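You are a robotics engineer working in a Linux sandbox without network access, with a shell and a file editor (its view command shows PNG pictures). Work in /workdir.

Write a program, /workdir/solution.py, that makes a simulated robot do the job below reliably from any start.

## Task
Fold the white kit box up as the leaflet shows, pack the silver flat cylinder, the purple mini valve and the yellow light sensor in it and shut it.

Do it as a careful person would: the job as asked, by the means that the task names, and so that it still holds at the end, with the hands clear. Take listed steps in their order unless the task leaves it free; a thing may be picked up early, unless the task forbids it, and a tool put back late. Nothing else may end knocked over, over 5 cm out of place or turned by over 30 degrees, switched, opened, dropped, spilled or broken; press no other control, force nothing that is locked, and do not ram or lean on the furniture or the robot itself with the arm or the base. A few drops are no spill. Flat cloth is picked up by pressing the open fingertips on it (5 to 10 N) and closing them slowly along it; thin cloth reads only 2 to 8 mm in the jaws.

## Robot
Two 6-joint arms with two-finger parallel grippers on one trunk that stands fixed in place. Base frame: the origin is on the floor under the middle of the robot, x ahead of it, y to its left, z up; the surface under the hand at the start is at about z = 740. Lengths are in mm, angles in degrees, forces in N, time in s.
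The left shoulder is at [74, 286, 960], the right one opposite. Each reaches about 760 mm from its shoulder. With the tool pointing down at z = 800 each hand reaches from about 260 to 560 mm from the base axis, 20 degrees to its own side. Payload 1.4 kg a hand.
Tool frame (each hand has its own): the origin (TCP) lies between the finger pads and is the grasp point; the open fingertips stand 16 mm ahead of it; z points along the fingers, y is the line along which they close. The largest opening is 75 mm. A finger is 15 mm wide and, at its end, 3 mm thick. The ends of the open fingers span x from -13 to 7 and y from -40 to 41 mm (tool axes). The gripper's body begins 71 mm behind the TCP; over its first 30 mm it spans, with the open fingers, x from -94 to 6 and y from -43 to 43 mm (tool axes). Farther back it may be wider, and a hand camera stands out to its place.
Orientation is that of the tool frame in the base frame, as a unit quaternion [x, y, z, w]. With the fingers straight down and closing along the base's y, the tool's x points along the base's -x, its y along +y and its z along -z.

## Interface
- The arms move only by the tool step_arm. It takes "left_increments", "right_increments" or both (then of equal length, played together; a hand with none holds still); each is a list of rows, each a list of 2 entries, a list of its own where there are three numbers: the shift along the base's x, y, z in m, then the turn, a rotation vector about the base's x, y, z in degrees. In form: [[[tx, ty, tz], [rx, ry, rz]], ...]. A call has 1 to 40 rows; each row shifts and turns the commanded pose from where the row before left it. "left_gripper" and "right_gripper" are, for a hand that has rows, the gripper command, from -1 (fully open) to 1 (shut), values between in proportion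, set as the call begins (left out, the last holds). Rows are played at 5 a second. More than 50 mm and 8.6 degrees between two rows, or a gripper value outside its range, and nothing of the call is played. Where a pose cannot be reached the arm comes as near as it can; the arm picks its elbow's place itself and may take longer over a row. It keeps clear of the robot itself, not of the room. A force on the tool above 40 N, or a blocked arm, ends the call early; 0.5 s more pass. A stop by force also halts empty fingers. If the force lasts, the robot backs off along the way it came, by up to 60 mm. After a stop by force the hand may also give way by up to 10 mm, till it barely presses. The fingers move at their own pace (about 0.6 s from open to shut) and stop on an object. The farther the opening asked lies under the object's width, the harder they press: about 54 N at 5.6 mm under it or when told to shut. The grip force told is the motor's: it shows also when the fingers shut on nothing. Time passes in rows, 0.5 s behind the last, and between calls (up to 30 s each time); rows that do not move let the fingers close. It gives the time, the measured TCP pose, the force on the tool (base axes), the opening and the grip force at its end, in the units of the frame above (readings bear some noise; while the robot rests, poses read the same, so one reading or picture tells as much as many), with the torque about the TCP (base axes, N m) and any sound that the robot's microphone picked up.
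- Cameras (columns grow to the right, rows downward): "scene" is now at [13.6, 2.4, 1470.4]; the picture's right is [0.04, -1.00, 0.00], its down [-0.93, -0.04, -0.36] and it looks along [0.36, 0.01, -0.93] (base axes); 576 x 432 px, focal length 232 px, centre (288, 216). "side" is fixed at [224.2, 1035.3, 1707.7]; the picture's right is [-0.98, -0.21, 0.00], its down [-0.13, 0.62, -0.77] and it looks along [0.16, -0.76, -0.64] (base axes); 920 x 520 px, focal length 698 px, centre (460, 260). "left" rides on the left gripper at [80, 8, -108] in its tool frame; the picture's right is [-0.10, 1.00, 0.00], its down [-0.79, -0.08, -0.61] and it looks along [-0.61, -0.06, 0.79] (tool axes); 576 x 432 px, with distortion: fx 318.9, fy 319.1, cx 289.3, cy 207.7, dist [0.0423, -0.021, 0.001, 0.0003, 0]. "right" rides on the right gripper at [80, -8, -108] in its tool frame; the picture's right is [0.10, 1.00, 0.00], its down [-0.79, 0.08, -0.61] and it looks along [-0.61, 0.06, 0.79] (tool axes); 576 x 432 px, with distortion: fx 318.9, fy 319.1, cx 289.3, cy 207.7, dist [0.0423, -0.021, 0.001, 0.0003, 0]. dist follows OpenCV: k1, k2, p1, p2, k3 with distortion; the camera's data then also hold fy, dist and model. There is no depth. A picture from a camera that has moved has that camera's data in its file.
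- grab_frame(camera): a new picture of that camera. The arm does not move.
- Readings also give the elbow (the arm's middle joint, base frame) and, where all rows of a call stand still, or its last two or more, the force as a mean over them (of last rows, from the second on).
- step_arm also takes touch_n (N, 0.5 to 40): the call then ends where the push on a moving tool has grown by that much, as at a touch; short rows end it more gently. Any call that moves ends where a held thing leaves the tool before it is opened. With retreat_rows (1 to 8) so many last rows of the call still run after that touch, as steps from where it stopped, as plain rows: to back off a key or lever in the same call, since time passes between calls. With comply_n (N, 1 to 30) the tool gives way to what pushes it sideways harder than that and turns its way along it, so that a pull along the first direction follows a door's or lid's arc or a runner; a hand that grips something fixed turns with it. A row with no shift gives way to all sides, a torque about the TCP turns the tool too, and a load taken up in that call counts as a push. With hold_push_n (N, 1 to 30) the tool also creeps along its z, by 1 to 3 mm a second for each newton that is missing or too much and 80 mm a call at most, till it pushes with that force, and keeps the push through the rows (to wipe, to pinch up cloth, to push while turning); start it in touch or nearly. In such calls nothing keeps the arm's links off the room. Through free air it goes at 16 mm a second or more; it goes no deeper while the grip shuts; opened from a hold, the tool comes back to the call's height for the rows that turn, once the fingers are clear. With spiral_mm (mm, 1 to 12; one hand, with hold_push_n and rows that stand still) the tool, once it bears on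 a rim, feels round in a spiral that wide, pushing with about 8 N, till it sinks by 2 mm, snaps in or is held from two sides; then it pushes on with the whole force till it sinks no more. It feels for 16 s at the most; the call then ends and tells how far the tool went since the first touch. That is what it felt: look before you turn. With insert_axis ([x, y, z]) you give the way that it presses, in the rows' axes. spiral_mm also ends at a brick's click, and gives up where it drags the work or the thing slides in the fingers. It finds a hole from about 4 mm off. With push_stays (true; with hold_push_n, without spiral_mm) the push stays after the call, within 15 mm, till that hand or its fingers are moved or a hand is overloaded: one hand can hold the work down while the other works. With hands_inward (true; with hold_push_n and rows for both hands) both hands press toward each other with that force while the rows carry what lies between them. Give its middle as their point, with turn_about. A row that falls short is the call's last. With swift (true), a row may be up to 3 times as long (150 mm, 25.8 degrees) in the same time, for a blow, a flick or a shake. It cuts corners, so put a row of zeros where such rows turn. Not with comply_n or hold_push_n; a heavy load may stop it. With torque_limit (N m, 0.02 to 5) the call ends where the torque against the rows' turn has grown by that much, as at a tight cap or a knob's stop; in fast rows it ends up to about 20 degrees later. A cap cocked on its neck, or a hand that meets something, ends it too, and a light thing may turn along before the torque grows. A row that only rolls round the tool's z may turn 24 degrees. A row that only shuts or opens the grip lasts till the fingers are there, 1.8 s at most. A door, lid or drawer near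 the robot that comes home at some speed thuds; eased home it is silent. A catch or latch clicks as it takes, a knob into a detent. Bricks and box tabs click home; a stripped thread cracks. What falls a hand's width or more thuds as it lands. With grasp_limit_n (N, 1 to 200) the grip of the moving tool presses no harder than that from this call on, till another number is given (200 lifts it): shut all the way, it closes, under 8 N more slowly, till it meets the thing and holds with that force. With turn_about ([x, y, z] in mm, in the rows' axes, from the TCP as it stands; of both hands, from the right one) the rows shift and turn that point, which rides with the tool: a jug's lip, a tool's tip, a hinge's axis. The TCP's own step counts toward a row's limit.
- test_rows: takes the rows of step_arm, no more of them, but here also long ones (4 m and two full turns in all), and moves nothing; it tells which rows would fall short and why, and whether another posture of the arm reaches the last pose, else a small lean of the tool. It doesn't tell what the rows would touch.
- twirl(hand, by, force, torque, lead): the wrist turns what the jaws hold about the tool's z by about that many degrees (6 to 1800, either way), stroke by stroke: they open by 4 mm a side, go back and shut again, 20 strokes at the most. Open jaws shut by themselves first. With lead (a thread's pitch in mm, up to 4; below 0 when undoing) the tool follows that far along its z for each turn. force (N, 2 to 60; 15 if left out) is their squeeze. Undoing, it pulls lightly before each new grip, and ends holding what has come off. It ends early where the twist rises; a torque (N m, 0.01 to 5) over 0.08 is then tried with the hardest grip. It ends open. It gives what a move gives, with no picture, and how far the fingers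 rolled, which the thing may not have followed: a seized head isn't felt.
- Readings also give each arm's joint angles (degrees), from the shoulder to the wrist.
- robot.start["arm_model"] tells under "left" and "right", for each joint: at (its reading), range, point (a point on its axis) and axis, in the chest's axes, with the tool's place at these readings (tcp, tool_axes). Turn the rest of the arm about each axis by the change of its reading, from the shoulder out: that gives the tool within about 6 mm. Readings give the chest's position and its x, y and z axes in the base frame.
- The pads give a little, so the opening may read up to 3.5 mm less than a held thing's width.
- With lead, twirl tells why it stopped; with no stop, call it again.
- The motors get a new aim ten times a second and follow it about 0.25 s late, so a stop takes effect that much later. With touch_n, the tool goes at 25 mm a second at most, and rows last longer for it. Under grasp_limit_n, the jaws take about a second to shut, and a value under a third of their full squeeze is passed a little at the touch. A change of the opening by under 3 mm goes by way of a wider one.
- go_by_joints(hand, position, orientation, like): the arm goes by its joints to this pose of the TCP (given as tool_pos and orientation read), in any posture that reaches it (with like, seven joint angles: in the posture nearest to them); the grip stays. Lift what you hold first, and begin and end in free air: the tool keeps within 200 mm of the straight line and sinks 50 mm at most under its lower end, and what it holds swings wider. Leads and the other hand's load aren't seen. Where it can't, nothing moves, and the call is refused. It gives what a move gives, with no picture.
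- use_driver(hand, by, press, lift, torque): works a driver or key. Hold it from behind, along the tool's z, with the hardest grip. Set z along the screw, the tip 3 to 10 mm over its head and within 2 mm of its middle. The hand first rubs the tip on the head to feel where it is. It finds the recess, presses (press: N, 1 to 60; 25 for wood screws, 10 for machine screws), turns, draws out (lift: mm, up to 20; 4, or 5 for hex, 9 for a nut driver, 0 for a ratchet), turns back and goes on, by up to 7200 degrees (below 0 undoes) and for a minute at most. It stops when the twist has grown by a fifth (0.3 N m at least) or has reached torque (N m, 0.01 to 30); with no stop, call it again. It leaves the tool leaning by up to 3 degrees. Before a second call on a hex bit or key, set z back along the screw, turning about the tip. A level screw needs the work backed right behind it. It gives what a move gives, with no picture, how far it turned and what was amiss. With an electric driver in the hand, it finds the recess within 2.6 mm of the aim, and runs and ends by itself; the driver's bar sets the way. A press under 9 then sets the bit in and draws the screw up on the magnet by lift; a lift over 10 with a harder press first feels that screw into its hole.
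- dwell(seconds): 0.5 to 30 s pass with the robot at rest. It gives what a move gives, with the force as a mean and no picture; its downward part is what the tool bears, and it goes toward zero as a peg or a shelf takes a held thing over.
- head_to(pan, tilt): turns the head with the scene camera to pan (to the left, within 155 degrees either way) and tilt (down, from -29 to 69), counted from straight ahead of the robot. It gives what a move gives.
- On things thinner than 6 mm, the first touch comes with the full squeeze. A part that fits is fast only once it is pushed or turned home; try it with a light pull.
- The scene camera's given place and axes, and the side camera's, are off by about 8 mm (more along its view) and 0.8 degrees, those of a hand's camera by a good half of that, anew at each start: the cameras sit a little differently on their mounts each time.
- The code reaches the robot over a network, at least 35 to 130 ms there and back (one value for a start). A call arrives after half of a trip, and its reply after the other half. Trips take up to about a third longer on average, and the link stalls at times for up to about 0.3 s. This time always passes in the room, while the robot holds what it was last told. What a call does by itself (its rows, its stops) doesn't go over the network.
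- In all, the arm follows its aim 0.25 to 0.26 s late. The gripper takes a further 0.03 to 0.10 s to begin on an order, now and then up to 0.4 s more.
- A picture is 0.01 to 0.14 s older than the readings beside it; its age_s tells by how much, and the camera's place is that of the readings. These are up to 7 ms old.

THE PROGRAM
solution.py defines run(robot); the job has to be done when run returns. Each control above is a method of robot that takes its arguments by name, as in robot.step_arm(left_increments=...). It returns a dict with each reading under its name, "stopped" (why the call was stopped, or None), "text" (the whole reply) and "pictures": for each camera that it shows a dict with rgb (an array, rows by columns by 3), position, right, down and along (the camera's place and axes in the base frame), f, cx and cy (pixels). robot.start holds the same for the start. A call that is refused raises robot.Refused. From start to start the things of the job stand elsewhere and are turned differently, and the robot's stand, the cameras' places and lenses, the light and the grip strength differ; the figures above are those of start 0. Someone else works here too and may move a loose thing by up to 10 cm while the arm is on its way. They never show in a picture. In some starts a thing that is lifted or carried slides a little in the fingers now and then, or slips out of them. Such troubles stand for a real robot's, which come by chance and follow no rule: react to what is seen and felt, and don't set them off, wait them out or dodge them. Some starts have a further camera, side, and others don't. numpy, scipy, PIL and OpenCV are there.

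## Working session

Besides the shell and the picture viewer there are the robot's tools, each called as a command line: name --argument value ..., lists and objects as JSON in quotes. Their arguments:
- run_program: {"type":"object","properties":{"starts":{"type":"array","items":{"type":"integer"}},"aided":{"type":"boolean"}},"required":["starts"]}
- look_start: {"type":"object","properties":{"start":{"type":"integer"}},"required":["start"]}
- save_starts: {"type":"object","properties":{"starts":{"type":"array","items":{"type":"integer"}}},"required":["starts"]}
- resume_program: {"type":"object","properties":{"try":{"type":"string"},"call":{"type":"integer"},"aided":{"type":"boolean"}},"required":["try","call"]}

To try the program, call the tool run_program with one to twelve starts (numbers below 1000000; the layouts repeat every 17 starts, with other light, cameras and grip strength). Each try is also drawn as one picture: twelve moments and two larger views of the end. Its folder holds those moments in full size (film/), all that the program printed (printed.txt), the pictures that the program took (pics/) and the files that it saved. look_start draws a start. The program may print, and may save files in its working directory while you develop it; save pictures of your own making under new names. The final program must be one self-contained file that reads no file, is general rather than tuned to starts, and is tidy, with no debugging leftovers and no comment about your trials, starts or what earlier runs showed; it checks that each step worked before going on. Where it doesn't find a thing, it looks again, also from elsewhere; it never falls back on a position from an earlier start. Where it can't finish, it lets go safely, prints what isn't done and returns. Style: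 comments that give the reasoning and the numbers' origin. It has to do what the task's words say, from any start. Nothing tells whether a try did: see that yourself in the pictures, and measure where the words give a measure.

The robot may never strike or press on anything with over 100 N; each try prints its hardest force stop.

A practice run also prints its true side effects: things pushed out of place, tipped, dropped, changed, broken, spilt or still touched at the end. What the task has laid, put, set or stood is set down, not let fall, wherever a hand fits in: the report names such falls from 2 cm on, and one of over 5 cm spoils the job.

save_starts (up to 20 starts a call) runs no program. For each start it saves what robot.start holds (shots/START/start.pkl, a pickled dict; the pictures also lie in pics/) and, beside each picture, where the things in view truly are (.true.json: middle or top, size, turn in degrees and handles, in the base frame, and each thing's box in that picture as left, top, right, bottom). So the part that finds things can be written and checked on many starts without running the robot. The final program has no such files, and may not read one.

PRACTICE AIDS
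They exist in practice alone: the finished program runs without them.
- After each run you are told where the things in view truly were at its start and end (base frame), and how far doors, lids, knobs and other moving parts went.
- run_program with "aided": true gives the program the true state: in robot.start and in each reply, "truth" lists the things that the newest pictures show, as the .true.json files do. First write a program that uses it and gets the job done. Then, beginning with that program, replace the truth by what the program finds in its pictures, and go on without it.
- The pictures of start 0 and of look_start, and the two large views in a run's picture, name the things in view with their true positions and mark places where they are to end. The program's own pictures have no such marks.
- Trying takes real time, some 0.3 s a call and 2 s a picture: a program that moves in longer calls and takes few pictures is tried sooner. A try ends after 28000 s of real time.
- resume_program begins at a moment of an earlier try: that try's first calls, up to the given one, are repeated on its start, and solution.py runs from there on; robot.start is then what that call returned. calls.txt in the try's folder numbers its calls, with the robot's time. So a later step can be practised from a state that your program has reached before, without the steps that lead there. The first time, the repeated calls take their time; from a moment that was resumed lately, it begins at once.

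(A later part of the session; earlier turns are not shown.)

```bash
cd /workdir && cat kin.py vis.py arm.py
```

```text
import numpy as np, cv2, pickle
from scipy.spatial.transform import Rotation as Rot
np.set_printoptions(precision=1,suppress=True,linewidth=200)
def RV(v): return Rot.from_rotvec(np.radians(np.asarray(v,float))).as_matrix()
def RX(a): return RV([a,0,0])
def RY(a): return RV([0,a,0])
def RZ(a): return RV([0,0,a])
def rotvec(R): return np.degrees(Rot.from_matrix(R).as_rotvec())
DOWN=np.array([[-1.,0,0],[0,1,0],[0,0,-1]])
SIDE={'left':1,'right':-1}
LIM=np.array([[-148,173],[-88,118],[2,175],[-88,88],[2,178],[-118,118]],float)
def ik(h,p,R):
    s=SIDE[h]; x,z=R[:,0],R[:,2]
    W=np.asarray(p,float)-44*x-166.3*z-[60,300*s,960]
    az=np.arctan2(W[1],W[0]); e=np.array([np.cos(az),np.sin(az),0]); n=np.array([-e[1],e[0],0])
    pitch=np.arctan2(-z[2],z@e)
    yaw=np.arcsin(np.clip(z@n,-1,1))
    r=W@e-20-74*np.cos(pitch); hgt=W[2]+74*np.sin(pitch)
    a,b=264.,np.hypot(245,60); d=np.hypot(r,hgt)
    c=(a*a+b*b-d*d)/(2*a*b)
    if abs(c)>1: return None
    inner=np.arccos(c); up=np.arctan2(hgt,r)+np.arccos((a*a+d*d-b*b)/(2*a*d))
    q2=90-np.degrees(up)
    fore=np.degrees(up-(np.pi-inner))-np.degrees(np.arctan2(60,245))
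    q3=90-fore-q2
    q4=np.degrees(pitch)+fore
    x0=-(e*np.sin(pitch)+np.array([0,0,1])*np.cos(pitch))
    roll=np.degrees(np.arctan2(np.cross(x0,x)@z,x0@x))
    return np.array([-s*np.degrees(az),q2,q3,q4,90+s*np.degrees(yaw),-s*roll])
def margin(h,p,R):
    q=ik(h,p,R)
    if q is None: return -99.
    m=np.minimum(q-LIM[:,0],LIM[:,1]-q); m[2]=min(m[2],q[2]-20)
    return m.min()
def tool(az,tilt=0,roll=0):
    """z leans by tilt toward azimuth az; roll 0 has the camera on the near/lower side"""
    return RZ(az)@RY(-tilt)@DOWN@RZ(roll)
def azim(h,p): return np.degrees(np.arctan2(p[1]-300*SIDE[h],p[0]-60))
def fk(h,q):
    """TCP, tool axes and the Jacobian (mm and radians) at joint angles q in degrees"""
    s=SIDE[h]; R=np.eye(3); p=np.array([60.,300*s,960]); ax=[];pt=[]
    for a,ang,off in (([0,0,-s],q[0],[20,0,0]),([0,1,0],q[1],[0,0,264]),([0,1,0],q[2]-90,[245,0,60]),([0,1,0],q[3],[74,0,0]),([0,0,s],q[4]-90,[0,0,0]),([-s,0,0],q[5],[166.3,0,-44])):
        ax.append(R@a); pt.append(p); R=R@RV(np.array(a)*ang); p=p+R@off
    ax=np.array(ax); pt=np.array(pt)
    return p,R@np.array([[0,0,1],[0,1,0],[-1,0,0.]]),np.vstack([np.cross(ax,p-pt).T,ax.T])
def joints(last,h): return np.delete(np.array(last[h+'_joint angles'],float),2)
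from scipy.ndimage import map_coordinates,label
from scipy.optimize import least_squares
import copy
TABLE=740.; CARD=3.
def _both(pts): return pts+[(-u,v) for u,v in pts[::-1]]
def _panels():
    P={'base':(None,_both([(91.5,-81.5),(91.5,81.5)]),(0,0),(0,1)),
       'back':('base',_both([(92,81.5),(92,129.7)]),(0,81.5),(0,1)),
       'lid':('back',_both([(87.8,129.7),(87.8,282.5)]),(0,129.7),(0,1)),
       'flap':('lid',_both([(83,282.5),(71,323.5)]),(0,282.5),(0,1)),
       'front':('base',_both([(92.3,-129.6),(92.3,-81.5)]),(0,-81.5),(0,-1)),
       'top':('front',_both([(88,-136.3),(88,-129.6)]),(0,-129.6),(0,-1)),
       'inner':('top',_both([(28,-182.8),(30,-185.8),(60,-185.8),(62,-182.8),(86,-182.8),(88,-136.3)]),(0,-136.3),(0,-1))}
    for s,k in((1,'+'),(-1,'-')):
        m=lambda pts:[(s*u,v) for u,v in pts][::s]
        P['side'+k]=('base',m([(91.5,-78.2),(140,-78.2),(140,78.2),(91.5,78.2)]),(91.5*s,0),(s,0))
        P['fear'+k]=('side'+k,m([(95,-138.7),(128,-138.7),(138,-118.7),(138,-78.2),(95,-78.2)]),(0,-78.2),(0,-1))
        P['bear'+k]=('side'+k,m([(95,78.2),(138,78.2),(138,113.7),(128,134.1),(95,134.1)]),(0,78.2),(0,1))
        P['wing'+k]=('lid',m([(87,136.2),(96.4,138.3),(107,146.7),(118,161.7),(127.6,180.4),(127.6,261.4),(87,277.5)]),(87*s,0),(s,0))
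    return P
PANELS=_panels(); NAMES=list(PANELS)
def _edges(step=4.):
    """points along each panel's rim: place, outward normal, panel, and the panel beyond a crease (-1 at a cut)"""
    loops=[(n,PANELS[n][1]) for n in NAMES]+[('base',[(u,-73.2),(u+36,-73.2),(u+36,-77.7),(u,-77.7)]) for u in(27,-63)]
    out=[]
    for n,loop in loops:
        loop=np.array(loop,float)
        for a,b in zip(loop,np.roll(loop,-1,0)):
            L=np.linalg.norm(b-a); normal=np.array([b[1]-a[1],a[0]-b[0]])/L
            for t in np.linspace(2.5/L,1-2.5/L,max(2,int(L/step))) if L>6 else []:
                x=a+t*(b-a); near=[i for i,m in enumerate(NAMES) if m!=n and cv2.pointPolygonTest(np.float32(PANELS[m][1]),tuple(x+1.2*normal),False)>0]
                out.append((*x,*normal,NAMES.index(n),near[0] if near else -1))
    return np.array(out)
_E=_edges(); _E=np.vstack([np.c_[_E,np.full(len(_E),s)] for s in(1,-1)])
E_FACE=_E[:,6]; E_AT=np.c_[_E[:,:2],E_FACE*CARD/2]; E_OUT=np.c_[_E[:,2:4],0*E_FACE]; E_PANEL=_E[:,4].astype(int); E_NEXT=_E[:,5].astype(int)
HULLS=[]
for _n in NAMES:
    _h=cv2.convexHull(np.float32(PANELS[_n][1]))[:,0]; _d=np.roll(_h,-1,0)-_h; _m=np.c_[_d[:,1],-_d[:,0]]/np.linalg.norm(_d,axis=1)[:,None]
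    HULLS.append((_m,(_m*_h).sum(1)))
class Box:
    def __init__(s,x,y,yaw):
        s.p=np.array([x,y,TABLE+CARD/2]); s.R=RZ(yaw); s.angle=dict.fromkeys(NAMES,0.)
    @property
    def yaw(s): return np.degrees(np.arctan2(s.R[1,0],s.R[0,0]))
    def but(s,**angles):
        b=copy.copy(s); b.angle={**s.angle,**angles}; return b
    def frames(s):
        F={None:(s.R,s.p)}
        for n,(parent,_,(u,v),(du,dv)) in PANELS.items():
            R,p=F[parent]; a=np.radians(s.angle[n]); K=np.array([[0,0,-du],[0,0,-dv],[du,dv,0.]])
            Q=R@(np.eye(3)+np.sin(a)*K+(1-np.cos(a))*K@K); F[n]=(Q,p+(R-Q)@[u,v,0])
        return np.array([F[n][0] for n in NAMES]),np.array([F[n][1] for n in NAMES])
    def on(s,name,uvw):
        R,p=s.frames(); i=NAMES.index(name); return p[i]+R[i]@np.asarray(uvw,float)
    def points(s,idx):
        R,p=s.frames(); k=E_PANEL[idx]; return np.einsum('nij,nj->ni',R[k],E_AT[idx])+p[k]
    def moved(s,d,pivot,hinges=()):
        b=s.but(**{n:s.angle[n]+a for n,a in zip(hinges,d[6:])}); Q=RV(d[3:6]); b.p=pivot+Q@(s.p-pivot)+d[:3]; b.R=Q@s.R; return b
class View:
    def __init__(s,pic):
        s.p=np.array(pic['position'],float)
        u,_,vt=np.linalg.svd(np.array([pic['right'],pic['down'],pic['along']],float).T); s.R=u@vt
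        s.f=np.array([pic['f'],pic.get('fy',pic['f'])],float); s.c=np.array([pic['cx'],pic['cy']],float)
        s.dist=np.array(pic.get('dist',np.zeros(5)),float); s.rgb=pic['rgb']
        f=cv2.GaussianBlur(s.rgb.astype(np.float32),(0,0),.7); s.white=f[...,2]-.45*f[...,0]; s.light=f.max(2); s.pivot=s.p
    def project(s,P):
        X=(np.asarray(P,float)-s.p)@s.R
        z=np.maximum(X[...,2],1e-3); x=X[...,0]/z; y=X[...,1]/z; r=np.minimum(x*x+y*y,2.5)
        k1,k2,p1,p2,k3=s.dist; g=1+r*(k1+r*(k2+r*k3))
        return np.stack([x*g+2*p1*x*y+p2*(r+2*x*x),y*g+p1*(r+2*y*y)+2*p2*x*y],-1)*s.f+s.c
    def inside(s,x,rim=3): return ((x>rim)&(x<np.array(s.rgb.shape[1::-1])-1-rim)).all(-1)
    def rim(s,box):
        """the rim points that this camera should see: their numbers, pixels and outward normals"""
        R,p=box.frames(); k=E_PANEL; P=np.einsum('nij,nj->ni',R[k],E_AT)+p[k]; ray=s.p-P; ray/=np.linalg.norm(ray,axis=1)[:,None]
        facing=(R[k,:,2]*ray).sum(1)*E_FACE; beyond=(R[E_NEXT,:,2]*ray).sum(1)*E_FACE
        x=s.project(P); idx=np.nonzero((facing>.12)&((E_NEXT<0)|(beyond<0))&s.inside(x)&((P-s.p)@s.R[:,2]>40))[0]
        free=np.ones(len(idx),bool)
        for i,(normals,offsets) in enumerate(HULLS):
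            a=(s.p-p[i])@R[i]; b=(P[idx]-p[i])@R[i]; crosses=(b[:,2]*a[2]<0)&(k[idx]!=i)
            hit=b[:,:2]+(a[:2]-b[:,:2])*(b[:,2]/np.where(crosses,b[:,2]-a[2],1))[:,None]
            free&=~(crosses&((hit@normals.T-offsets).max(1)<1))
        idx=idx[free]; out=np.einsum('nij,nj->ni',R[k[idx]],E_OUT[idx]); x=x[idx]
        t=s.project(P[idx]+np.cross(R[k[idx],:,2],out))-x; n=np.c_[t[:,1],-t[:,0]]/(np.linalg.norm(t,axis=1)[:,None]+1e-9)
        return idx,x,n*np.sign(((s.project(P[idx]+out)-x)*n).sum(1))[:,None]
    def match(s,box,reach):
        idx,x,n=s.rim(box); k=np.arange(-reach-1,reach+1.01,.5); X=x[:,None]+k[None,:,None]*n[:,None]
        w=map_coordinates(s.white,[X[...,1],X[...,0]],order=1,cval=np.nan); g=np.nan_to_num(w[:,:-4]-w[:,4:]); k=k[2:-2]
        if reach>4: g[cv2.erode(map_coordinates(s.light,[X[...,1],X[...,0]],order=1),np.ones((1,9)))[:,2:-2]<60]*=.3
        j=np.clip((np.minimum(g,45+g/10)*(1-.3*(k/reach)**2)).argmax(1),1,len(k)-2); i=np.arange(len(x))
        a,b,c=g[i,j-1],g[i,j],g[i,j+1]; off=k[j]+.5*np.clip(.5*(a-c)/np.minimum(a-2*b+c,-1e-6),-1,1); ok=b>14
        return idx[ok],(x+off[:,None]*n)[ok],n[ok],len(idx)
    def fit(s,box,reaches,sigma,hinges=()):
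        """sigma: how far shift (mm), turn and hinges (degrees) are expected to be off"""
        d=np.zeros(6+len(hinges)); prior=np.diag(1/np.asarray(sigma,float)**2); H=prior; r=np.zeros(0); total=0
        for reach in reaches:
            idx,y,n,total=s.match(box.moved(d,s.pivot,hinges),reach)
            if len(idx)<8: break
            f=lambda d:((s.project(box.moved(d,s.pivot,hinges).points(idx))-y)*n).sum(1)
            r=f(d); J=np.array([(f(d+e*.05)-r)/.05 for e in np.eye(len(d))]).T; scale=max(.5,reach/5); step=np.zeros(len(d))
            for _ in range(6):
                w=1/(scale**2+(r+J@step)**2)/4; H=J.T@(w[:,None]*J)+prior; step=-np.linalg.solve(H,J.T@(w*r)+prior@d)
            d=d+step; r=r+J@step
        b=box.moved(d,s.pivot,hinges); b.cov=np.linalg.inv(H); b.hits=int((abs(r)<1).sum()); b.total=total
        return b
    def draw(s,box):
        im=cv2.resize(s.rgb[...,::-1],None,fx=2,fy=2,interpolation=cv2.INTER_CUBIC)
        for x in s.rim(box)[1]: cv2.circle(im,tuple(np.round((x*2+.5)*4).astype(int).tolist()),5,(0,0,255),-1,cv2.LINE_AA,2)
        return im
KP=np.array([80,80,80,10,10,10.]); FRICTION=np.array([.25,1.25,.75,.55,.55,.55]); TIP=16.
GIVE=np.array([.06,.025,.045,.22,.23,.08]); PLAY=np.array([.155,-.07,.19,.2,.21,.05]); LEAN=RY(-.78)
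def steps(n,ease):
    return (np.r_[np.arange(1,n),n-.45,n-.15,n] if ease else np.arange(1,n+1))/n
class Arm:
    def __init__(s,hand,start):
        s.h=hand; s.point=np.array([0,0,TIP]); s.sights=[]; s.tips=None
        s.model=np.zeros(15); s.base=np.array([60,300*SIDE[hand],960.])
        s.lead=np.array([-FRICTION,FRICTION]); s.trim=np.zeros(6)
        s.way=np.zeros(6); s.q=None; s.load=np.zeros(3); s.qcmd=None
        s.read(start); s.resync()
        v=View(start['pictures'][hand]); s.mount=(np.array([80,8*SIDE[hand],-108.]),s.R.T@v.R)
    def read(s,r,free=False):
        s.p=np.array(r[s.h+'_tool_pos'],float); s.R=Rot.from_quat(r[s.h+'_orientation']).as_matrix()
        q=ik(s.h,s.p,s.R); qj=joints(r,s.h); q=(q+qj)/2 if q is not None and abs(q-qj).max()<.7 else qj
        if s.qcmd is not None:
            s.slid=np.where(abs(q-s.q)>.25,np.sign(q-s.q),0)
            w=1/(FRICTION*np.where(s.slid==0,.7,.4)+.05); A=np.degrees(s.jac(q).T/1000/KP[:,None])
            s.load=np.linalg.lstsq(A*w[:,None],(s.qcmd-q-s.friction(s.slid*.8))*w,rcond=None)[0]
        s.q=q; s.gap=r[s.h+'_finger_gap']; s.F=np.array(r[s.h+'_ft_force'],float)
    def friction(s,way): return s.lead.mean(0)+way*(s.lead[1]-s.lead[0])/2
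    def resync(s):
        s.cmd=(s.p,s.R); s.qcmd=s.q.copy(); s.qdes=s.q.copy(); s.way[:]=0; s.trim[:]=0; s.force=np.zeros(3); s.load=np.zeros(3); s.aim=s.tip()
    def use(s,point):
        s.aim=(s.aim[0]+s.aim[1]@(np.asarray(point,float)-s.point),s.aim[1]); s.point=np.array(point,float)
    def jac(s,q):
        p,R,J=fk(s.h,q); return J[:3]+np.cross(J[3:].T,R@s.point).T
    def bend(s,q,F,model):
        p,R,J=fk(s.h,q); at=lambda point:J[:3]+np.cross(J[3:].T,R@point).T
        torque=(14*at([-40,-4*SIDE[s.h],-110])[2]+at(s.point).T@F)/1000
        fore=4*np.sin(np.radians(q[1]+q[2])); torque[1:3]-=[5*np.sin(np.radians(q[1]))+fore,fore]
        return model[:6]-GIVE*torque-PLAY*np.tanh(torque/.28)
    def tool(s,q,F=np.zeros(3),model=None):
        m=s.model if model is None else model; p,R,_=fk(s.h,q+s.bend(q,F,m))
        return s.base+m[6:9]+LEAN@(p-s.base),LEAN@R
    def camera(s,q,F=np.zeros(3),model=None):
        m=s.model if model is None else model; p,R=s.tool(q,F,m)
        return p+R@(s.mount[0]+m[9:12]),R@RV(m[12:])@s.mount[1]
    def tip(s):
        p,R=s.tool(s.q,s.load); return p+R@s.point,R
    def solve(s,p,R,F=np.zeros(3)):
        p,R=s.base+LEAN.T@(p-R@s.point-s.base-s.model[6:9]),LEAN.T@R; q=ik(s.h,p,R)
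        assert q is not None and margin(s.h,p,R)>0,('unreachable',s.h,p,q)
        return q-s.bend(q-s.model[:6],F,s.model)
    def command(s,q,force):
        step=(q-s.qdes)/.2; s.trim*=np.clip(1-abs(step)/10,0,1); s.way=np.clip(s.way+step,-1,1); s.qdes=q; s.force=force
        return q+s.friction(s.way)+s.trim+np.degrees(s.jac(q).T@force/1000/KP)
    def nudge(s):
        """one more command for the joints that came to rest off their aim in free air"""
        err=s.qdes-s.q; off=abs(err)*np.maximum(np.linalg.norm(s.jac(s.q),axis=0),120)/57.3>.7
        again=off&(np.sign(err)==np.sign(s.way))&(abs(s.way)>.9)
        s.trim=np.where(again,s.trim+err,np.where(off,0,s.trim)); s.way=np.where(off,np.sign(err),s.way)
        return [s.command(s.qdes,s.force)]
    def line(s,way,step=25,ang=6):
        """joint commands along straight lines through way: (tip, axes[, force])"""
        out=[]
        for w in way:
            p,R=np.asarray(w[0],float),w[1]; F=np.asarray(w[2],float) if len(w)>2 else np.zeros(3)
            p0,R0=s.aim; F0=s.force; rv=rotvec(R@R0.T)
            n=int(max(1,np.ceil(np.linalg.norm(p-p0)/step),np.ceil(np.linalg.norm(rv)/ang),np.ceil(np.linalg.norm(F-F0)/4)))
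            for t in steps(n,w is way[-1] and np.linalg.norm(p-p0)/n>8): out.append(s.command(s.solve(p0+t*(p-p0),RV(t*rv)@R0,F0+t*(F-F0)),F0+t*(F-F0)))
            s.aim=(p,R)
        return out
    def swing(s,p,R):
        q0,q1=s.qdes,s.solve(np.asarray(p,float),R); n=int(max(1,np.ceil((abs(q1-q0)/[4,4,5,7,7,7]).max())))
        s.aim=(np.asarray(p,float),R)
        return [s.command(q0+t*(q1-q0),np.zeros(3)) for t in steps(n,True)]
    def rows(s,qs):
        rows=[]
        for q in qs:
            p,R,_=fk(s.h,q); d,w=p-s.cmd[0],rotvec(R@s.cmd[1].T)
            n=int(max(1,np.ceil(np.linalg.norm(d)/48),np.ceil(np.linalg.norm(w)/8.4)))
            rows+=[[(d/n/1000).tolist(),(w/n).tolist()]]*n; s.cmd=(p,R); s.qcmd=q
        return rows
    def misfit(s,model,box):
        """how badly a model explains the fingertips' pixels and the camera places found from the blank"""
        out=[(model-np.eye(15)[6]*4*model[3])/[.8,.4,.6,3,3,3,4,4,4,6,4,7,.5,.5,.5]]
        for q,p,R,weight in s.sights:
            cp,cR=s.camera(q,model=model); tp,tR=s.tool(q,model=model)
            Q=(box.R.T@cR)@R.T
            out.append(weight@np.r_[box.R.T@(tp-box.p)-(p+R@cR.T@(tp-cp)),rotvec(Q)])
        if s.tips is not None:
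            view,pixels=s.tips; view.p,view.R=s.mount[0]+model[9:12],RV(model[12:])@s.mount[1]
            out.append((view.project(FINGER_ENDS)-pixels).ravel()/.4)
        return np.hstack(out)
FINGER_ENDS=np.array([[4.6,38.7,TIP],[4.6,-38.7,TIP]])
def finger_ends(view,grey):
    """pixels of the open fingers' ends; view is placed in the tool's frame"""
    out=[]
    for end in FINGER_ENDS:
        x=view.project(end); d=x-view.project(end*[1,1.03,.4]); d/=np.linalg.norm(d); n=np.array([-d[1],d[0]])
        a=np.arange(-60,45,.25); b=np.arange(-55,55,.25); X=x+a[:,None,None]*d+b[None,:,None]*n
        g=map_coordinates(grey,[X[...,1],X[...,0]],order=1); parts,_=label(g<(np.percentile(g,3)+np.median(g))/2)
        finger=parts==np.bincount(parts[0][parts[0]>0]).argmax(); i=np.nonzero(finger.sum(1)>=12)[0][-1]
        out.append(x+a[i]*d+b[finger[i-8]].mean()*n)
    return np.array(out)
STILL=[[0,0,0],[0,0,0]]
class Stop(Exception): pass
class Rig:
    def __init__(s,robot):
        s.r=robot; s.last=robot.start; s.arm={h:Arm(h,robot.start) for h in SIDE}; s.n=0; s.log=[]; s.moves=[]
    def play(s,plans,grip=None,wait=1,**k):
        rows={h:s.arm[h].rows(q) for h,q in plans.items()}; n=max(len(r) for r in rows.values())+wait
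        for h in rows: rows[h]+=[STILL]*(n-len(rows[h]))
        for h,g in (grip or {}).items(): k[h+'_gripper']=1-g/37.5
        for i in range(0,n,40):
            s.last=s.r.step_arm(**{h+'_increments':r[i:i+40] for h,r in rows.items()},**k); s.n+=1
            for a in s.arm.values(): a.read(s.last)
            for h in rows: a=s.arm[h]; s.moves.append((s.n,h,a.qcmd.copy(),a.q.copy(),a.qdes.copy(),a.way.copy(),a.force.copy(),a.F.copy()))
            if s.last['stopped'] or 'out of reach' in s.last['text'] or 'fell short' in s.last['text']:
                print('STOP',s.extra())
                for h in (s.arm if s.last['stopped'] else rows): s.arm[h].resync()
                raise Stop()
        if s.extra(): print('   note',s.extra())
        return True
    def extra(s):
        known=('stops so far','time','left_','right_','chest','head pan','left joints allow','right joints allow')
        return [l[:250] for l in s.last['text'].split('\n') if not l.startswith(known)] or ''
    def move(s,h,*way,step=25,ang=6,gap=None,wait=1,**k):
        return s.play({h:s.arm[h].line(way,step,ang)},None if gap is None else {h:gap},wait,**k)
    def swing(s,h,p,R,gap=None,wait=1): return s.play({h:s.arm[h].swing(p,R)},None if gap is None else {h:gap},wait)
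    def settle(s,h,within=1.8,tries=3):
        a=s.arm[h]
        for _ in range(tries):
            if np.linalg.norm(a.tip()[0]-a.aim[0])<within: return
            s.play({h:a.nudge()})
    def insist(s,h,within=4,most=10,tries=3):
        """the soft arm stops short of its aim against a load: add the push that is missing"""
        a=s.arm[h]
        for _ in range(tries):
            lag=a.aim[0]-a.tip()[0]
            if np.linalg.norm(lag)<within: return True
            force=a.load+lag/np.linalg.norm(lag)*.7
            if np.linalg.norm(force)>most: return False
            s.move(h,(*a.aim,force))
        return np.linalg.norm(a.aim[0]-a.tip()[0])<within
    def dwell(s,seconds):
        s.last=s.r.dwell(seconds=seconds); s.n+=1
        for a in s.arm.values(): a.read(s.last)
    def say(s,h,tag=''):
        a=s.arm[h]; p,R=a.tip(); print(s.n,h[0],tag,'tip',p,'err',p-a.aim[0],rotvec(R@a.aim[1].T),'load',a.load,'gap',a.gap)
    def pic(s,cam,tag=''):
        r=s.r.grab_frame(camera=cam); s.n+=1; s.truth=r.get('truth'); v=View(r['pictures'][cam])
        if cam in SIDE:
            a=s.arm[cam]; v.p,v.R=a.camera(a.q,a.load); v.pivot=a.tool(a.q,a.load)[0]
        s.log.append(dict(n=s.n,tag=tag,cam=cam,reply=r,last={k:v for k,v in s.last.items() if k!='pictures'},pose=(v.p,v.R,v.pivot),box=copy.deepcopy(getattr(s,'box',None).__dict__) if hasattr(s,'box') else None,
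            arms={h:dict(q=a.q.copy(),qcmd=a.qcmd.copy(),load=a.load.copy(),point=a.point.copy(),model=a.model.copy(),force=a.force.copy(),mount=a.mount) for h,a in s.arm.items()}))
        if s.truth: s.last['truth']=s.truth
        return v
    def sight(s,h):
        """one picture of the flat blank for the arm's calibration"""
        a=s.arm[h]; v=s.pic(h,'calib'); first=not a.sights
        starts=[(0,0),(4,0),(-4,0),(0,4),(0,-4)] if first else [(0,0)]
        b=max((v.fit(s.box.moved(np.r_[0,0,0,x,y,0],v.pivot),(30,20,14,10,6,4,3),[20,20,20,5,5,5]) for x,y in starts),key=lambda b:b.hits)
        print(s.n,h,'sight',b.hits,b.total,b.p-s.box.p,rotvec(b.R@s.box.R.T))
        if b.hits>70 and b.hits>.4*b.total:
            T=np.kron(np.eye(2),b.R.T); cov=T@b.cov@T.T+np.diag(np.r_[[.5]*3,[.12]*3]**2)
            a.sights.append((a.q.copy(),b.R.T@(v.p-b.p),b.R.T@v.R,np.linalg.inv(np.linalg.cholesky(cov))))
        grey=v.rgb.max(2).astype(np.float32); a.grey=np.maximum(getattr(a,'grey',0),grey)
        v=copy.copy(v); v.p,v.R=a.mount; a.tips=(v,finger_ends(v,a.grey))
        s.calibrate()
    def calibrate(s):
        arms=list(s.arm.values()); x0=np.r_[s.box.p[:2],s.box.yaw]
        def f(z): return np.hstack([a.misfit(m,Box(*z[:3])) for a,m in zip(arms,z[3:].reshape(2,-1))]+[(z[:3]-s.rough)/[10,10,1.5]])
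        r=least_squares(f,np.hstack([x0]+[a.model for a in arms]),loss='soft_l1',f_scale=2,max_nfev=8); s.box=Box(*r.x[:3])
        for a,m in zip(arms,r.x[3:].reshape(2,-1)):
            a.model=m; p,R=a.tool(a.qdes,a.force); a.aim=(p+R@a.point,R)
        s.chi=(r.fun**2).sum()
    def save(s): pickle.dump((s.log,s.moves),open('log.pkl','wb'))
    def look(s,h,hinges=(),tag=''):
        v=s.pic(h,tag); b=v.fit(s.box,(14,8,5,3),[6,6,1.5,.3,.3,2]+[8]*len(hinges),hinges)
        print(s.n,h,'look',b.hits,b.total,'d',b.p-s.box.p,rotvec(b.R@s.box.R.T),{k:round(b.angle[k]) for k in hinges} or '')
        if b.hits>40: s.box=Box(*b.p[:2],b.yaw).but(**b.angle)
    def mark(s,name,quiet=False):
        for a in s.arm.values(): a.grey=0; a.tips=None
        d={k:v for k,v in s.__dict__.items() if k not in('r','log','moves','last','arm','box')}
        d['arm']={h:a.__dict__ for h,a in s.arm.items()}; d['box']=s.box.__dict__
        pickle.dump(d,open(f'ck_{name}.pkl','wb')); quiet or print('CHECKPOINT',name,s.n)
def boxpose(b):
    t={x['name']:x for x in b.last['truth']}['white kit box']; return t['centre'][0],t['centre'][1],t['yaw']
TRUE={'back wall':'back','lid':'lid','lid flap':'flap','front wall':'front','wall top':'top','inner wall':'inner'}
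for _k,_s in(('right','+'),('left','-')): TRUE.update({_k+' side':'side'+_s,_k+' front ear':'fear'+_s,_k+' back ear':'bear'+_s,_k+' lid wing':'wing'+_s})
def ang(b): return {TRUE[t['name'][14:]]:t['now'] for t in b.last['truth'] if 'now' in t}
def state(b,m=.9):
    t={x['name']:x for x in b.last['truth']}.get('white kit box',{})
    return f"box {t.get('centre',[0])} {t.get('yaw')} {t.get('tilt') or ''} "+' '.join(f'{k}={v:.0f}' for k,v in sorted(ang(b).items()) if abs(v)>m or k in('back','lid','flap'))
_f=open('log.txt','w')
def print(*a): _f.write(' '.join(str(x) for x in a)+'\n'); _f.flush()
def run(robot):
    if RESUME:
        import base64
        d=pickle.loads(base64.b64decode(RESUME)); b=Rig.__new__(Rig); b.__dict__=d; b.r=robot; b.log=[]; b.moves=[]; b.last=robot.start
        for h in SIDE: a=Arm.__new__(Arm); a.__dict__=d['arm'][h]; b.arm[h]=a
        x=Box(0,0,0); x.__dict__=d['box']; b.box=x
    else: b=Rig(robot)
    try: main(b)
    except (Stop,AssertionError) as e: print('END',repr(e)); b.pic('side')
    except Exception:
        import traceback; print(traceback.format_exc())
    finally: b.save()
```

```bash
cd /workdir && cat common.py steps.py e.py
```

```text
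def calib(b):
    b.rough=np.array(boxpose(b))+[5,-5,1]; b.box=Box(*b.rough)
    L,Rr=b.arm['left'],b.arm['right']
    park={h:([250,420*SIDE[h],960],tool(30*SIDE[h])) for h in SIDE}
    b.play({h:b.arm[h].swing(*park[h]) for h in SIDE})
    for h in ('right','left'):
        s=SIDE[h]; c=b.box.p+[0,70,0]
        for (u,v,z),R in [((-40,150,190),tool(-s*40,5)),((60,160,110),tool(-s*90,20)),((-110,150,100),tool(-s*90,20)),((-60,230,80),RX(-s*45)@DOWN),((60,200,70),RX(-s*35)@DOWN),((-60,60,90),RX(-s*20)@DOWN),((0,40,110),tool(-s*45,25,s*60)),((-40,170,70),tool(-s*30,-5))]:
            p=c+[u,s*v,z]
            if margin(h,p-R@[0,0,16],R)<4: print('skip',u,v,z); continue
            b.swing(h,p,R); b.say(h); b.sight(h)
        print(h,b.arm[h].model,b.chi,b.box.p,b.box.yaw)
        b.swing(h,*park[h])
    b.mark('calib')
PARK={h:([250,420*SIDE[h],960],tool(30*SIDE[h])) for h in SIDE}
def rel(b,h): return b.box.R.T@(b.arm[h].tip()[0]-b.box.p)+[0,0,1.5]
def at(b,p,R,F=(0,0,0)):
    """a way point given in the box's axes, with heights counted from the table"""
    return b.box.p+b.box.R@(np.asarray(p,float)-[0,0,CARD/2]),b.box.R@R,b.box.R@np.asarray(F,float)
def rise(b,h,height,gap=None):
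    p,R=b.arm[h].aim; b.move(h,(p,R),([*p[:2],max(p[2],TABLE+height)],R),gap=gap)
def hold(b,h,u,v,R,force=25,clear=70,z=0):
    b.arm[h].use([2,0,TIP]); b.swing(h,*at(b,[u,v,clear+20],R)[:2],gap=0)
    b.move(h,at(b,[u,v,z+14],R)); b.settle(h); b.move(h,at(b,[u,v,z+2],R),at(b,[u,v,z+3],R,[0,0,-force]),step=4); rep(b,h,'held')
def polar(a): t=np.radians(a); return np.array([np.cos(t),0,np.sin(t)]),np.array([-np.sin(t),0,np.cos(t)])
def edge_pad(b,s,gap,lean,tilt=20):
    R=RY(s*lean)@tool(90,tilt); b.arm['right'].use([4,s*np.sign(R[0,1])*gap/2,TIP+1]); return R
def crease_side(b,s,top=40):
    """creases the side opposite to s"""
    h='right'; M=np.array([s,1,1]); V=-20; G=56; lean=8 if s>0 else 6; name='side'+'+-'[s<0]; a0=b.box.angle[name]
    hold(b,'left',-s*116,V+25,tool(-90 if s>0 else -70,30),20); R=edge_pad(b,s,G,lean); O=np.zeros(3)
    to=lambda p,F=(0,0,0):at(b,M*p+O,R,M*F)
    b.swing(h,*to([150,V,85])[:2],gap=G); b.look(h,tag='crease'); b.move(h,to([150,V,22])); b.settle(h); rep(b,h,'over')
    down=np.array([0,0,-1.*(a0<6)]); b.move(h,to([148,V,2]+3*down),to([148,V,2]+2*down,4*down),step=5); rep(b,h,'down')
    b.move(h,to([139,V,2]+2*down,[-3,0,0]+3*down),to([139,V,2]+2*down,[-6,0,0]+2*down),step=4); O[:]=(rep(b,h,'push')-M*[140,V,0])*[1,1,0]
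    def arc(a,f,g): e,n=polar(a); return to([-91.5,V,0]+231.5*e,-f*e+g*n)
    b.move(h,arc(2,6,.4),arc(5,6,1),step=5); rep(b,h,'a5')
    b.move(h,*[arc(a,6,1.5) for a in np.linspace(10,top,5)],step=12); rep(b,h,'top')
    b.move(h,*[arc(a,4,0) for a in np.linspace(top-8,10,4)],arc(7,2,0),step=20); O[:]=0
    b.move(h,to([152,V,25]),to([150,V,85]),to([120,V-110,110])); rep(b,h,'off'); rise(b,'left',80)
    b.box=b.box.but(**{'side'+'+-'[s>0]:13.})
def fold_side(b,s):
    h='right'; M=np.array([s,1,1]); V=-45; G=56; name='side'+'+-'[s<0]; lean=8 if s>0 else 6; R=edge_pad(b,s,G,lean)
    to=lambda p,F=(0,0,0),lean=lean:at(b,M*p,RY(s*lean)@tool(90,20),M*F)
    b.swing(h,*to([149,V,85])[:2],gap=G); b.look(h,[name],tag='side'); b.move(h,to([149,V,22])); b.settle(h); rep(b,h,'over')
    b.move(h,to([148,V,1]),step=5); b.move(h,to([138,V,1],[-1,0,0]),to([138,V,2],[-5,0,0]),step=4); rep(b,h,'push')
    def edge(a,f,g): e,n=polar(a); return to([91.5,V,1.5-8]+48.5*e-1.5*n,-f*e+g*n)
    def arc(a,r,g,lean=lean): e,n=polar(a); return to([91.5,V,1.5]+r*e-1.5*n,g*n,lean)
    for tag,way in (('a45',[edge(20,4,2),edge(32,3,4),edge(45,2,4.5)]),('a90',[edge(60,1,4.5),edge(75,0,4.5),edge(90,0,4.2)]),
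                    ('a145',[arc(110,39,4),arc(130,38,4.5,12),arc(145,38,9,15)])):
        b.move(h,*way,step=6); b.box=b.box.but(**{name:int(tag[1:])}); rep(b,h,tag)
    b.dwell(20); rep(b,h,'held')
    b.move(h,arc(120,42,2,12),arc(95,42,0),arc(70,46,0),step=10); b.box=b.box.but(**{name:87,'fear'+name[-1]:-12,'bear'+name[-1]:-12}); rep(b,h,'back')
    rise(b,h,85)
def fold_ear(b,h,s,peak=155):
    t=SIDE[h]; name=('fear' if t<0 else 'bear')+'+-'[s<0]; side='side'+name[-1]; b.arm[h].use([0,0,TIP]); Z=35; r=42 if s>0 else 36
    e0=b.box.angle[name]; M=np.array([s,t,1])
    def to(e,z=Z,turn=None):
        d=lambda e:M*[-np.sin(np.radians(e)),np.cos(np.radians(e)),0]
        wide=-s*d(e if turn is None else turn); hinge=M*[91.5+40*np.cos(np.radians(b.box.angle[side])),78.3,z]
        return at(b,hinge+r*d(e),tool(np.degrees(np.arctan2(wide[1],wide[0])),max(z-60,0)/3*(s>0)))
    def fits(e): p,R,_=to(e0,95,e); return margin(h,p-R@[0,0,TIP],R)>10
    e1=next(e for e in np.arange(e0,e0+70,3) if fits(e))
    b.swing(h,*to(e0,95,e1)[:2],gap=36); b.look(h,[name,side],tag=name); e0=b.box.angle[name]; b.move(h,to(e0,62,e1)); b.settle(h); b.move(h,to(e0,Z,e1),step=10); rep(b,h,f'astride {e1:.0f}')
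    b.move(h,to(e1),gap=0,wait=7,grasp_limit_n=20); rep(b,h,f'pinch {b.arm[h].gap}')
    b.move(h,*[to(e) for e in np.linspace(e1,90,8)[1:]],ang=7); b.box=b.box.but(**{name:90}); rep(b,h,'e90')
    b.move(h,*[to(e) for e in np.linspace(90,peak,6)[1:]],ang=7); b.box=b.box.but(**{name:peak}); rep(b,h,'peak')
    b.dwell(14)
    b.move(h,*[to(e) for e in np.linspace(peak,90,6)[1:]],ang=7); b.box=b.box.but(**{name:90}); rep(b,h,'back')
    b.move(h,to(90),gap=36,wait=3); rep(b,h,'open'); b.move(h,to(90,60)); rep(b,h,'z60'); b.move(h,to(90,95)); rep(b,h,'up')
def front_pose(angles,r=48.1):
    """(v, z) of the point r along the inner wall, and the wall's direction"""
    w=np.radians(np.cumsum(angles)); d=np.c_[0*w,-np.cos(w),np.sin(w)]
    return np.array([0,-81.5,1.5])+[48,6.9,r]@d,d[2],np.array([0,d[2,2],-d[2,1]])
def lift_front(b):
    h='right'; G=20; U=np.array([-10,0,0]); b.arm[h].use([1,-G/2,TIP]); O=np.zeros(3)
    to=lambda p,F=(0,0,0),lean=45:at(b,U+O+p,RX(lean)@DOWN,F)
    b.swing(h,*to([0,-195,90])[:2],gap=G); b.look(h,tag='front'); b.move(h,to([0,-195,22])); b.settle(h); rep(b,h,'over')
    b.move(h,to([0,-194,1]),to([0,-194,2],[0,0,-4]),step=5); rep(b,h,'down')
    b.move(h,to([0,-184,2],[0,3,-3]),to([0,-184,2],[0,8,-2]),step=4); O[:]=(rep(b,h,'push')-U-[0,-184.5,0])*[1,1,0]
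    def arc(w,f,g): p,d,n=front_pose([w,0,0]); return to(p,-f*d+g*n)
    b.move(h,arc(4,8,.5),arc(10,8,1.5),step=5); rep(b,h,'w10')
    b.move(h,arc(20,8,2),arc(30,7,2),arc(45,6,2),step=8); rep(b,h,'w45')
    b.move(h,arc(35,3,1),arc(22,1,0),step=10); O[:]=0; b.move(h,to([0,-195,35])); b.box=b.box.but(front=14); rep(b,h,'off')
def raise_front(b):
    h='right'; G=20; U=np.array([-10,0,0]); b.arm[h].use([1,-G/2,TIP])
    def edge(w,lean,g,off=0):
        p,d,n=front_pose(w); R=RX(lean)@DOWN; return at(b,U+p-1.5*n+R@[0,-off,11],R,g*n)
    def face(w,lean,g):
        p,d,n=front_pose(w,37); return at(b,U+p-1.5*n,RX(lean)@DOWN,g*n)
    w0=b.box.angle['front']; b.move(h,edge([w0,0,0],40,0,8),step=8); rep(b,h,'under')
    b.move(h,edge([w0,0,0],40,0),edge([30,6,6],32,2),edge([45,7,7],25,2),edge([60,7,7],18,2),step=8); b.box=b.box.but(front=60); rep(b,h,'w60')
    b.move(h,edge([75,7,7],10,2),face([90,7,7],10,2.2),step=8); b.box=b.box.but(front=90); rep(b,h,'w90')
    b.move(h,face([90,20,14],10,3.5),face([90,35,25],10,4),face([90,50,40],10,4.5),step=6); b.box=b.box.but(top=50,inner=40); rep(b,h,'t90')
    b.dwell(5); rep(b,h,'held')
    b.move(h,face([90,35,25],10,2),face([80,25,20],10,1),face([60,20,15],10,0),face([40,15,10],10,0),step=12); b.box=b.box.but(front=52,top=24,inner=18); rep(b,h,'back')
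    rise(b,h,115)
def roll_front(b):
    h='right'; G=55; U=np.array([-10,0,0]); b.arm[h].use([1,G/2,TIP]); w0=[b.box.angle[k] for k in('front','top','inner')]
    def face(w,lean,g,off=0,up=0):
        p,d,n=front_pose(w,37); return at(b,U+p-(1.5+off+5*abs(n[1]))*n+[0,0,up],RX(lean)@DOWN,g*n)
    b.move(h,face(w0,10,0,12,35),gap=G); b.move(h,face(w0,10,0,10)); rep(b,h,'behind')
    b.move(h,face(w0,10,0),face([72,30,22],10,1),face([90,36,28],8,2),step=8); b.box=b.box.but(front=90); rep(b,h,'w90')
    b.move(h,face([90,45,35],4,3.5),face([90,55,45],0,4.5),step=6); b.box=b.box.but(top=55,inner=45); rep(b,h,'level')
    for g,z in ((46,38),(36,25),(22,17),(0,15)):
        b.arm[h].use([1,-max(g,10)/2,TIP]); b.move(h,at(b,U+[0,-83,z],DOWN,[0,3,-4 if g>30 else 0]),gap=g,step=4,wait=3,grasp_limit_n=30); b.box=b.box.but(top=90,inner=60); rep(b,h,f'g{g} {b.arm[h].gap}')
    b.box=b.box.but(top=90,inner=90); b.move(h,at(b,U+[0,-83,15],DOWN),gap=30,wait=3); rep(b,h,'open'); rise(b,h,100); rep(b,h,'up')
def rep(b,h,t=''):
    print(b.n,t,rel(b,h),'load',b.box.R.T@b.arm[h].load,state(b)); b.mark(b.n,True); return rel(b,h)
def spot(b,name,uvw,**angles):
    R,p=b.box.but(**angles).frames(); i=NAMES.index(name); return p[i]+R[i]@np.asarray(uvw,float),R[i]
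def lift_lid(b):
    h='left'; G=24; U=30; b.arm[h].use([1,G/2,TIP]); O=np.zeros(3)
    to=lambda p,F=(0,0,0),lean=45:at(b,O+p,RX(-lean)@DOWN,F)
    b.swing(h,*to([U,335,90])[:2],gap=G); b.look(h,tag='lid'); b.move(h,to([U,335,22])); b.settle(h); rep(b,h,'over')
    b.move(h,to([U,331,1]),to([U,331,2],[0,0,-2]),step=5); rep(b,h,'down')
    b.move(h,to([U,323,2],[0,-1,-1.5]),to([U,323,2],[0,-3,-1.5]),to([U,323,2],[0,-5,-1]),step=2); O[:]=(rep(b,h,'push')-[U,323.5,0])*[1,1,0]
    def arc(a,f,g):
        t=np.radians(a); d,n=np.array([0,np.cos(t),np.sin(t)]),np.array([0,-np.sin(t),np.cos(t)])
        return to([U,81.5,1.5]+(242-a*a/250)*d,g*n-f*d)
    b.move(h,arc(2,5,.5),arc(5,4.5,1),step=5); rep(b,h,'b5')
    b.move(h,arc(12,4,1),arc(22,3.5,1),arc(32,3.5,1),step=12); rep(b,h,'b32')
    b.move(h,arc(22,3,.5),arc(12,2,0),step=15); O[:]=0; b.move(h,to([U,350,45])); b.box=b.box.but(lid=10); rep(b,h,'off')
def raise_lid(b):
    h='left'; G=40; U=25; b.arm[h].use([1,G/2,TIP]); w0=np.array([b.box.angle['back'],b.box.angle['lid']])
    def edge(w,lean,off=0):
        R=b.box.R@RX(-lean)@DOWN; return spot(b,'flap',[U,323.5,-1.5],back=w[0],lid=w[1],flap=0)[0]+R@[0,0,17]+b.box.R@[0,off,0],R
    b.move(h,edge(w0,50,40),gap=G); b.pic(h,'lid'); b.move(h,edge(w0,50),step=10); rep(b,h,'under')
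    b.move(h,*[edge(w0+t*([20,22]-w0),50) for t in(.33,.67,1)],step=12); b.box=b.box.but(back=20,lid=22); rep(b,h,'raised')
    b.arm[h].use([0,0,TIP]); T=np.array([[-1,0,0],[0,0,-1],[0,-1,0.]])
    def to(back,lid,flap,off=0,f=0): p,R=spot(b,'flap',[U,323.5-20+off,0],back=back,lid=lid,flap=flap); return p,R@T,R@[0,f,0]
    b.move(h,to(20,22,0),gap=0,wait=7,step=4,grasp_limit_n=40); rep(b,h,f'pinch {b.arm[h].gap}')
    b.move(h,to(35,18,-8,f=2),to(50,18,-15,f=2),step=12); b.box=b.box.but(back=50,lid=18); rep(b,h,'b50')
    b.move(h,*[to(a,l,f,f=2) for a,l,f in((60,18,-22),(70,18,-30),(80,19,-38),(91,22,-48))],step=15); b.box=b.box.but(back=90,lid=26); b.pic('side'); rep(b,h,'b90')
    b.move(h,*[to(a,l,f) for a,l,f in((80,20,-38),(70,18,-30),(55,16,-24),(42,14,-18))],step=20); b.box=b.box.but(back=42,lid=14,flap=-18); rep(b,h,'back')
    b.move(h,to(42,14,-18),gap=30,wait=3); b.move(h,to(42,14,-18,45)); rep(b,h,'off')
def fold_wing(b,s,peak=152,skew=0):
    h='left'; name='wing'+'+-'[s<0]; b.arm[h].use([0,0,TIP]); k=np.radians(skew); r=32; back=b.box.angle['back']
    z=np.array([-s*np.sin(k),-np.cos(k),0]); x=np.array([-s*np.cos(k),np.sin(k),0]); T=np.c_[x,np.cross(z,x),z]
    def to(e,off=0,turn=None):
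        p,_=spot(b,name,[s*(87+r),277.5-.4*r-13+off,0],**{name:e,'back':back}); return p,spot(b,name,[0,0,0],**{name:e if turn is None else turn,'back':back})[1]@T
    def fits(e): p,R=to(0,45,e); return margin(h,p-R@[0,0,TIP],R)>6
    e1=next(e for e in np.arange(0 if s>0 else 30,60,3) if fits(e))
    p,R=to(0,55,e1); b.swing(h,p+[40,0,50],R,gap=44); b.move(h,(p,R)); b.pic(h,name); b.move(h,to(0,25,e1)); b.settle(h); b.move(h,to(0,0,e1),step=10); rep(b,h,f'astride {e1:.0f}')
    b.move(h,to(e1),gap=0,wait=7,grasp_limit_n=40); rep(b,h,f'pinch {b.arm[h].gap}')
    b.move(h,*[to(e) for e in np.linspace(e1,90,8)[1:]],ang=7); b.box=b.box.but(**{name:90}); rep(b,h,'e90')
    b.move(h,*[to(e) for e in np.linspace(90,peak,6)[1:]],ang=7); b.box=b.box.but(**{name:peak}); rep(b,h,'peak')
    b.dwell(20); rep(b,h,'held')
    b.move(h,*[to(e) for e in np.linspace(peak,90,6)[1:]],ang=7); b.box=b.box.but(**{name:90}); rep(b,h,'back')
    b.move(h,to(90),gap=25,wait=3); b.move(h,to(90,80)); rep(b,h,'up')
def fold_flap(b,peak=98,skew=18,low=12):
    h='left'; b.arm[h].use([0,0,TIP]); back=b.box.angle['back']; f0=b.box.angle['flap']; T=RZ(skew)@np.array([[-1,0,0],[0,0,-1],[0,-1,0.]])
    def to(e,back,off=0): p,R=spot(b,'flap',[-10,323.5-20+off,0],flap=e,back=back); return p,R@T
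    b.swing(h,*to(f0,back,55),gap=44); b.pic(h,'flap'); b.move(h,to(f0,back,35)); b.settle(h); b.move(h,to(f0,back),step=10); rep(b,h,'astride')
    b.move(h,to(f0,back),gap=0,wait=7,grasp_limit_n=40); rep(b,h,f'pinch {b.arm[h].gap}')
    b.move(h,*[to(e,np.interp(e,[30,peak],[back,low])) for e in np.linspace(f0,peak,12)[1:]],ang=7); b.box=b.box.but(back=low,flap=peak); b.pic('side'); rep(b,h,'peak')
    b.dwell(5)
    b.move(h,*[to(e,a) for e,a in zip(np.linspace(peak,55,5),np.linspace(low,28,5))][1:],ang=7); b.box=b.box.but(back=28,flap=55); rep(b,h,'back')
    b.move(h,to(55,28),gap=30,wait=3); b.move(h,to(55,28,45)); rep(b,h,'up')
def shift_box(b,x,y,yaw):
    h='right'; b.arm[h].use([1,0,TIP]); to=lambda z:at(b,[-10,-78,z],DOWN)
    b.move(h,to(70),gap=30); b.move(h,to(26)); b.move(h,to(26),gap=0,wait=7,grasp_limit_n=25); rep(b,h,'pinch')
    b.box=Box(x,y,yaw).but(**b.box.angle); b.move(h,to(26),step=12,ang=3); b.settle(h); rep(b,h,'shifted')
    b.move(h,to(26),gap=30,wait=3); b.move(h,to(85))
def hold_front(b):
    h='right'; R=RY(-15)@RX(42)@DOWN; a=b.arm[h]; rise(b,h,90); a.use([1,0,TIP]); b.swing(h,*at(b,[-10,-80,85],R)[:2],gap=0)
    b.move(h,at(b,[-10,-74,62],R)); b.settle(h); b.move(h,at(b,[-10,-74,51],R),at(b,[-10,-74,51],R,[0,0,-10]),step=4); rep(b,h,'held')
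def push_lid(b):
    h='left'; b.arm[h].use([1,0,TIP]); w0=b.box.angle['back'],b.box.angle['lid']
    def to(back,lid,r,f=0,off=0):
        p,R=spot(b,'lid',[0,129.6+r,-1.5-2-off],back=back,lid=lid); pitch=np.interp(back+lid,[35,60,115,152],[8,20,40,50])
        return p,b.box.R@RX(pitch-90)@DOWN,f*R[:,2]
    p,R,_=to(*w0,110,off=15); back=R@[0,0,-1]
    b.swing(h,p+110*back+[0,0,70],R,gap=0); b.move(h,(p+90*back,R),(p,R)); b.settle(h); rep(b,h,'behind')
    b.move(h,to(*w0,110),to(45,14,97,1.3),to(55,16,90,1.5),to(65,17,82,1.7),to(78,20,76,2),to(90,24,75,2.3),step=12); b.box=b.box.but(back=90,lid=24); b.pic('side'); rep(b,h,'upright')
    b.move(h,to(90,32,76,2.7),to(90,40,77,3),to(90,48,78,3),to(90,54,78,3),step=6); b.box=b.box.but(lid=54); b.pic('side'); rep(b,h,'l54')
    p,R=b.arm['right'].aim; b.move('right',(p,R),(p+b.box.R@[0,-40,25],R),(p+b.box.R@[0,-60,70],R))
    b.move(h,to(90,62,78,3),step=5); b.box=b.box.but(lid=62); b.pic('side'); rep(b,h,'l62')
def tuck_flap(b):
    h='right'; G=60; b.arm[h].use([1,-G/2,TIP]); O=np.zeros(3); to=lambda v,z,f=0,g=0,t=0:at(b,O+[0,v,z],RX(t)@DOWN,[0,f,-g])
    b.swing(h,*to(-105,160)[:2],gap=G); b.pic(h,'tuck'); b.move(h,to(-101,125,t=4)); b.settle(h); b.move(h,to(-99,102,0,1.3,4),step=6); b.box=b.box.but(lid=66); rep(b,h,'on lid')
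    l='left'; p,R=b.arm[l].aim; R=tool(-90,41); b.arm[l].use([-5,0,TIP]); b.move(l,b.arm[l].aim,(p+b.box.R@[0,50,25],b.arm[l].aim[1]),at(b,[0,120,90],b.box.R.T@b.arm[l].aim[1])); b.swing(l,*at(b,[0,120,50],R)[:2],gap=50); b.move(l,at(b,[0,96,16],R)); b.settle(l)
    b.move(l,at(b,[0,88,11],R),step=4); b.settle(l); b.move(l,at(b,[0,88,7.5],R,[0,0,-4]),at(b,[0,88,7.5],R,[0,-2,-15]),step=4); O[1]=rep(b,l,'stop')[1]-88; b.pic('side'); rep(b,h,'backed')
    b.move(h,to(-90,95,0,1.3,4),to(-85,89,.5,1.4,4),step=5); b.pic('side'); rep(b,h,'touch')
    b.move(h,to(-78,87,4,2.2,3),to(-70,85,7,2.8,2),to(-61,84,9,3.3),step=3); b.box=b.box.but(lid=67,flap=110); b.pic('side'); rep(b,h,'folded')
    tuck2(b)
def tuck2(b):
    h='right'; a=b.arm[h]; H=b.box.p+b.box.R@[0,86,48]; p,R=a.tip(); turn=np.degrees((rel(b,h)[2]-60)/140); p0,R0=a.aim; F=a.force
    about=lambda t:(lambda Q:(H+Q@(p0+(p-p0)*[0,0,1]-H),Q@R0,Q@F))(b.box.R@RX(t)@b.box.R.T)
    tilt=lambda:print('   tilt',rotvec(b.box.R.T@a.tip()[1]@DOWN.T))
    tilt(); b.move(h,about(turn),step=3,ang=1.5); b.box=b.box.but(lid=78); b.pic('side'); rep(b,h,'entered'); tilt()
    a.use([1,30,TIP]); p,R=a.tip(); a.point=np.array([1,37.5,TIP]); a.aim=(p-R@[0,-7.5,0],R); down=np.array([0,0,-1.])
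    b.move(h,(p,R,2.4*down),gap=75,step=2,wait=3); b.pic('side'); rep(b,h,'free'); tilt()
    R=b.box.R@RX(-3)@DOWN; b.move(h,(p,R,3*down),ang=3); b.pic('side'); rep(b,h,'level'); tilt()
    p[2]=TABLE+51; b.move(h,(p,R,6*down),(p,R,14*down),step=3); b.box=b.box.but(lid=90,flap=90); b.pic('side'); rep(b,h,'shut'); tilt()
    rise(b,h,120); rise(b,'left',120); b.dwell(5); b.pic('side'); rep(b,h,'end'); b.dwell(30); b.pic('side'); rep(b,h,'later')
def main(b):
    b.box=Box(0,0,0)
    b.play({h:b.arm[h].swing([109,576*SIDE[h],970],tool(80*SIDE[h])) for h in SIDE})
    b.r.head_to(pan=0,tilt=60); b.pic('scene','all')
    T={x['name']:x for x in b.last['truth']}
    for name in ('silver flat cylinder','purple mini valve','yellow light sensor'):
        if name not in T: print('missing',name); continue
        p=np.array(T[name]['centre']); h='left' if p[1]>0 else 'right'; az=azim(h,p); yaw=T[name]['yaw']
        tilt=next(t for t in range(0,60,5) if margin(h,p+[0,0,130]-16*tool(az,t)[:,2],tool(az,t))>8)
        b.swing(h,p+[0,0,130]-40*tool(az,tilt)[:,2],tool(az,tilt)); b.pic(h,name+' far')
        opts=[(abs(t)+abs((a-az+180)%360-180)/20,a,t) for a in(yaw,yaw+180) for t in range(-40,45,5) if margin(h,p+[0,0,55]-16*tool(a,t)[:,2],tool(a,t))>6]
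        if opts:
            _,a,t=min(opts); print(name,round(az),a,t); b.swing(h,p+[0,0,55],tool(a,t)); b.pic(h,name+' near'); rise(b,h,170)
        else: print(name,'no grasp')
```

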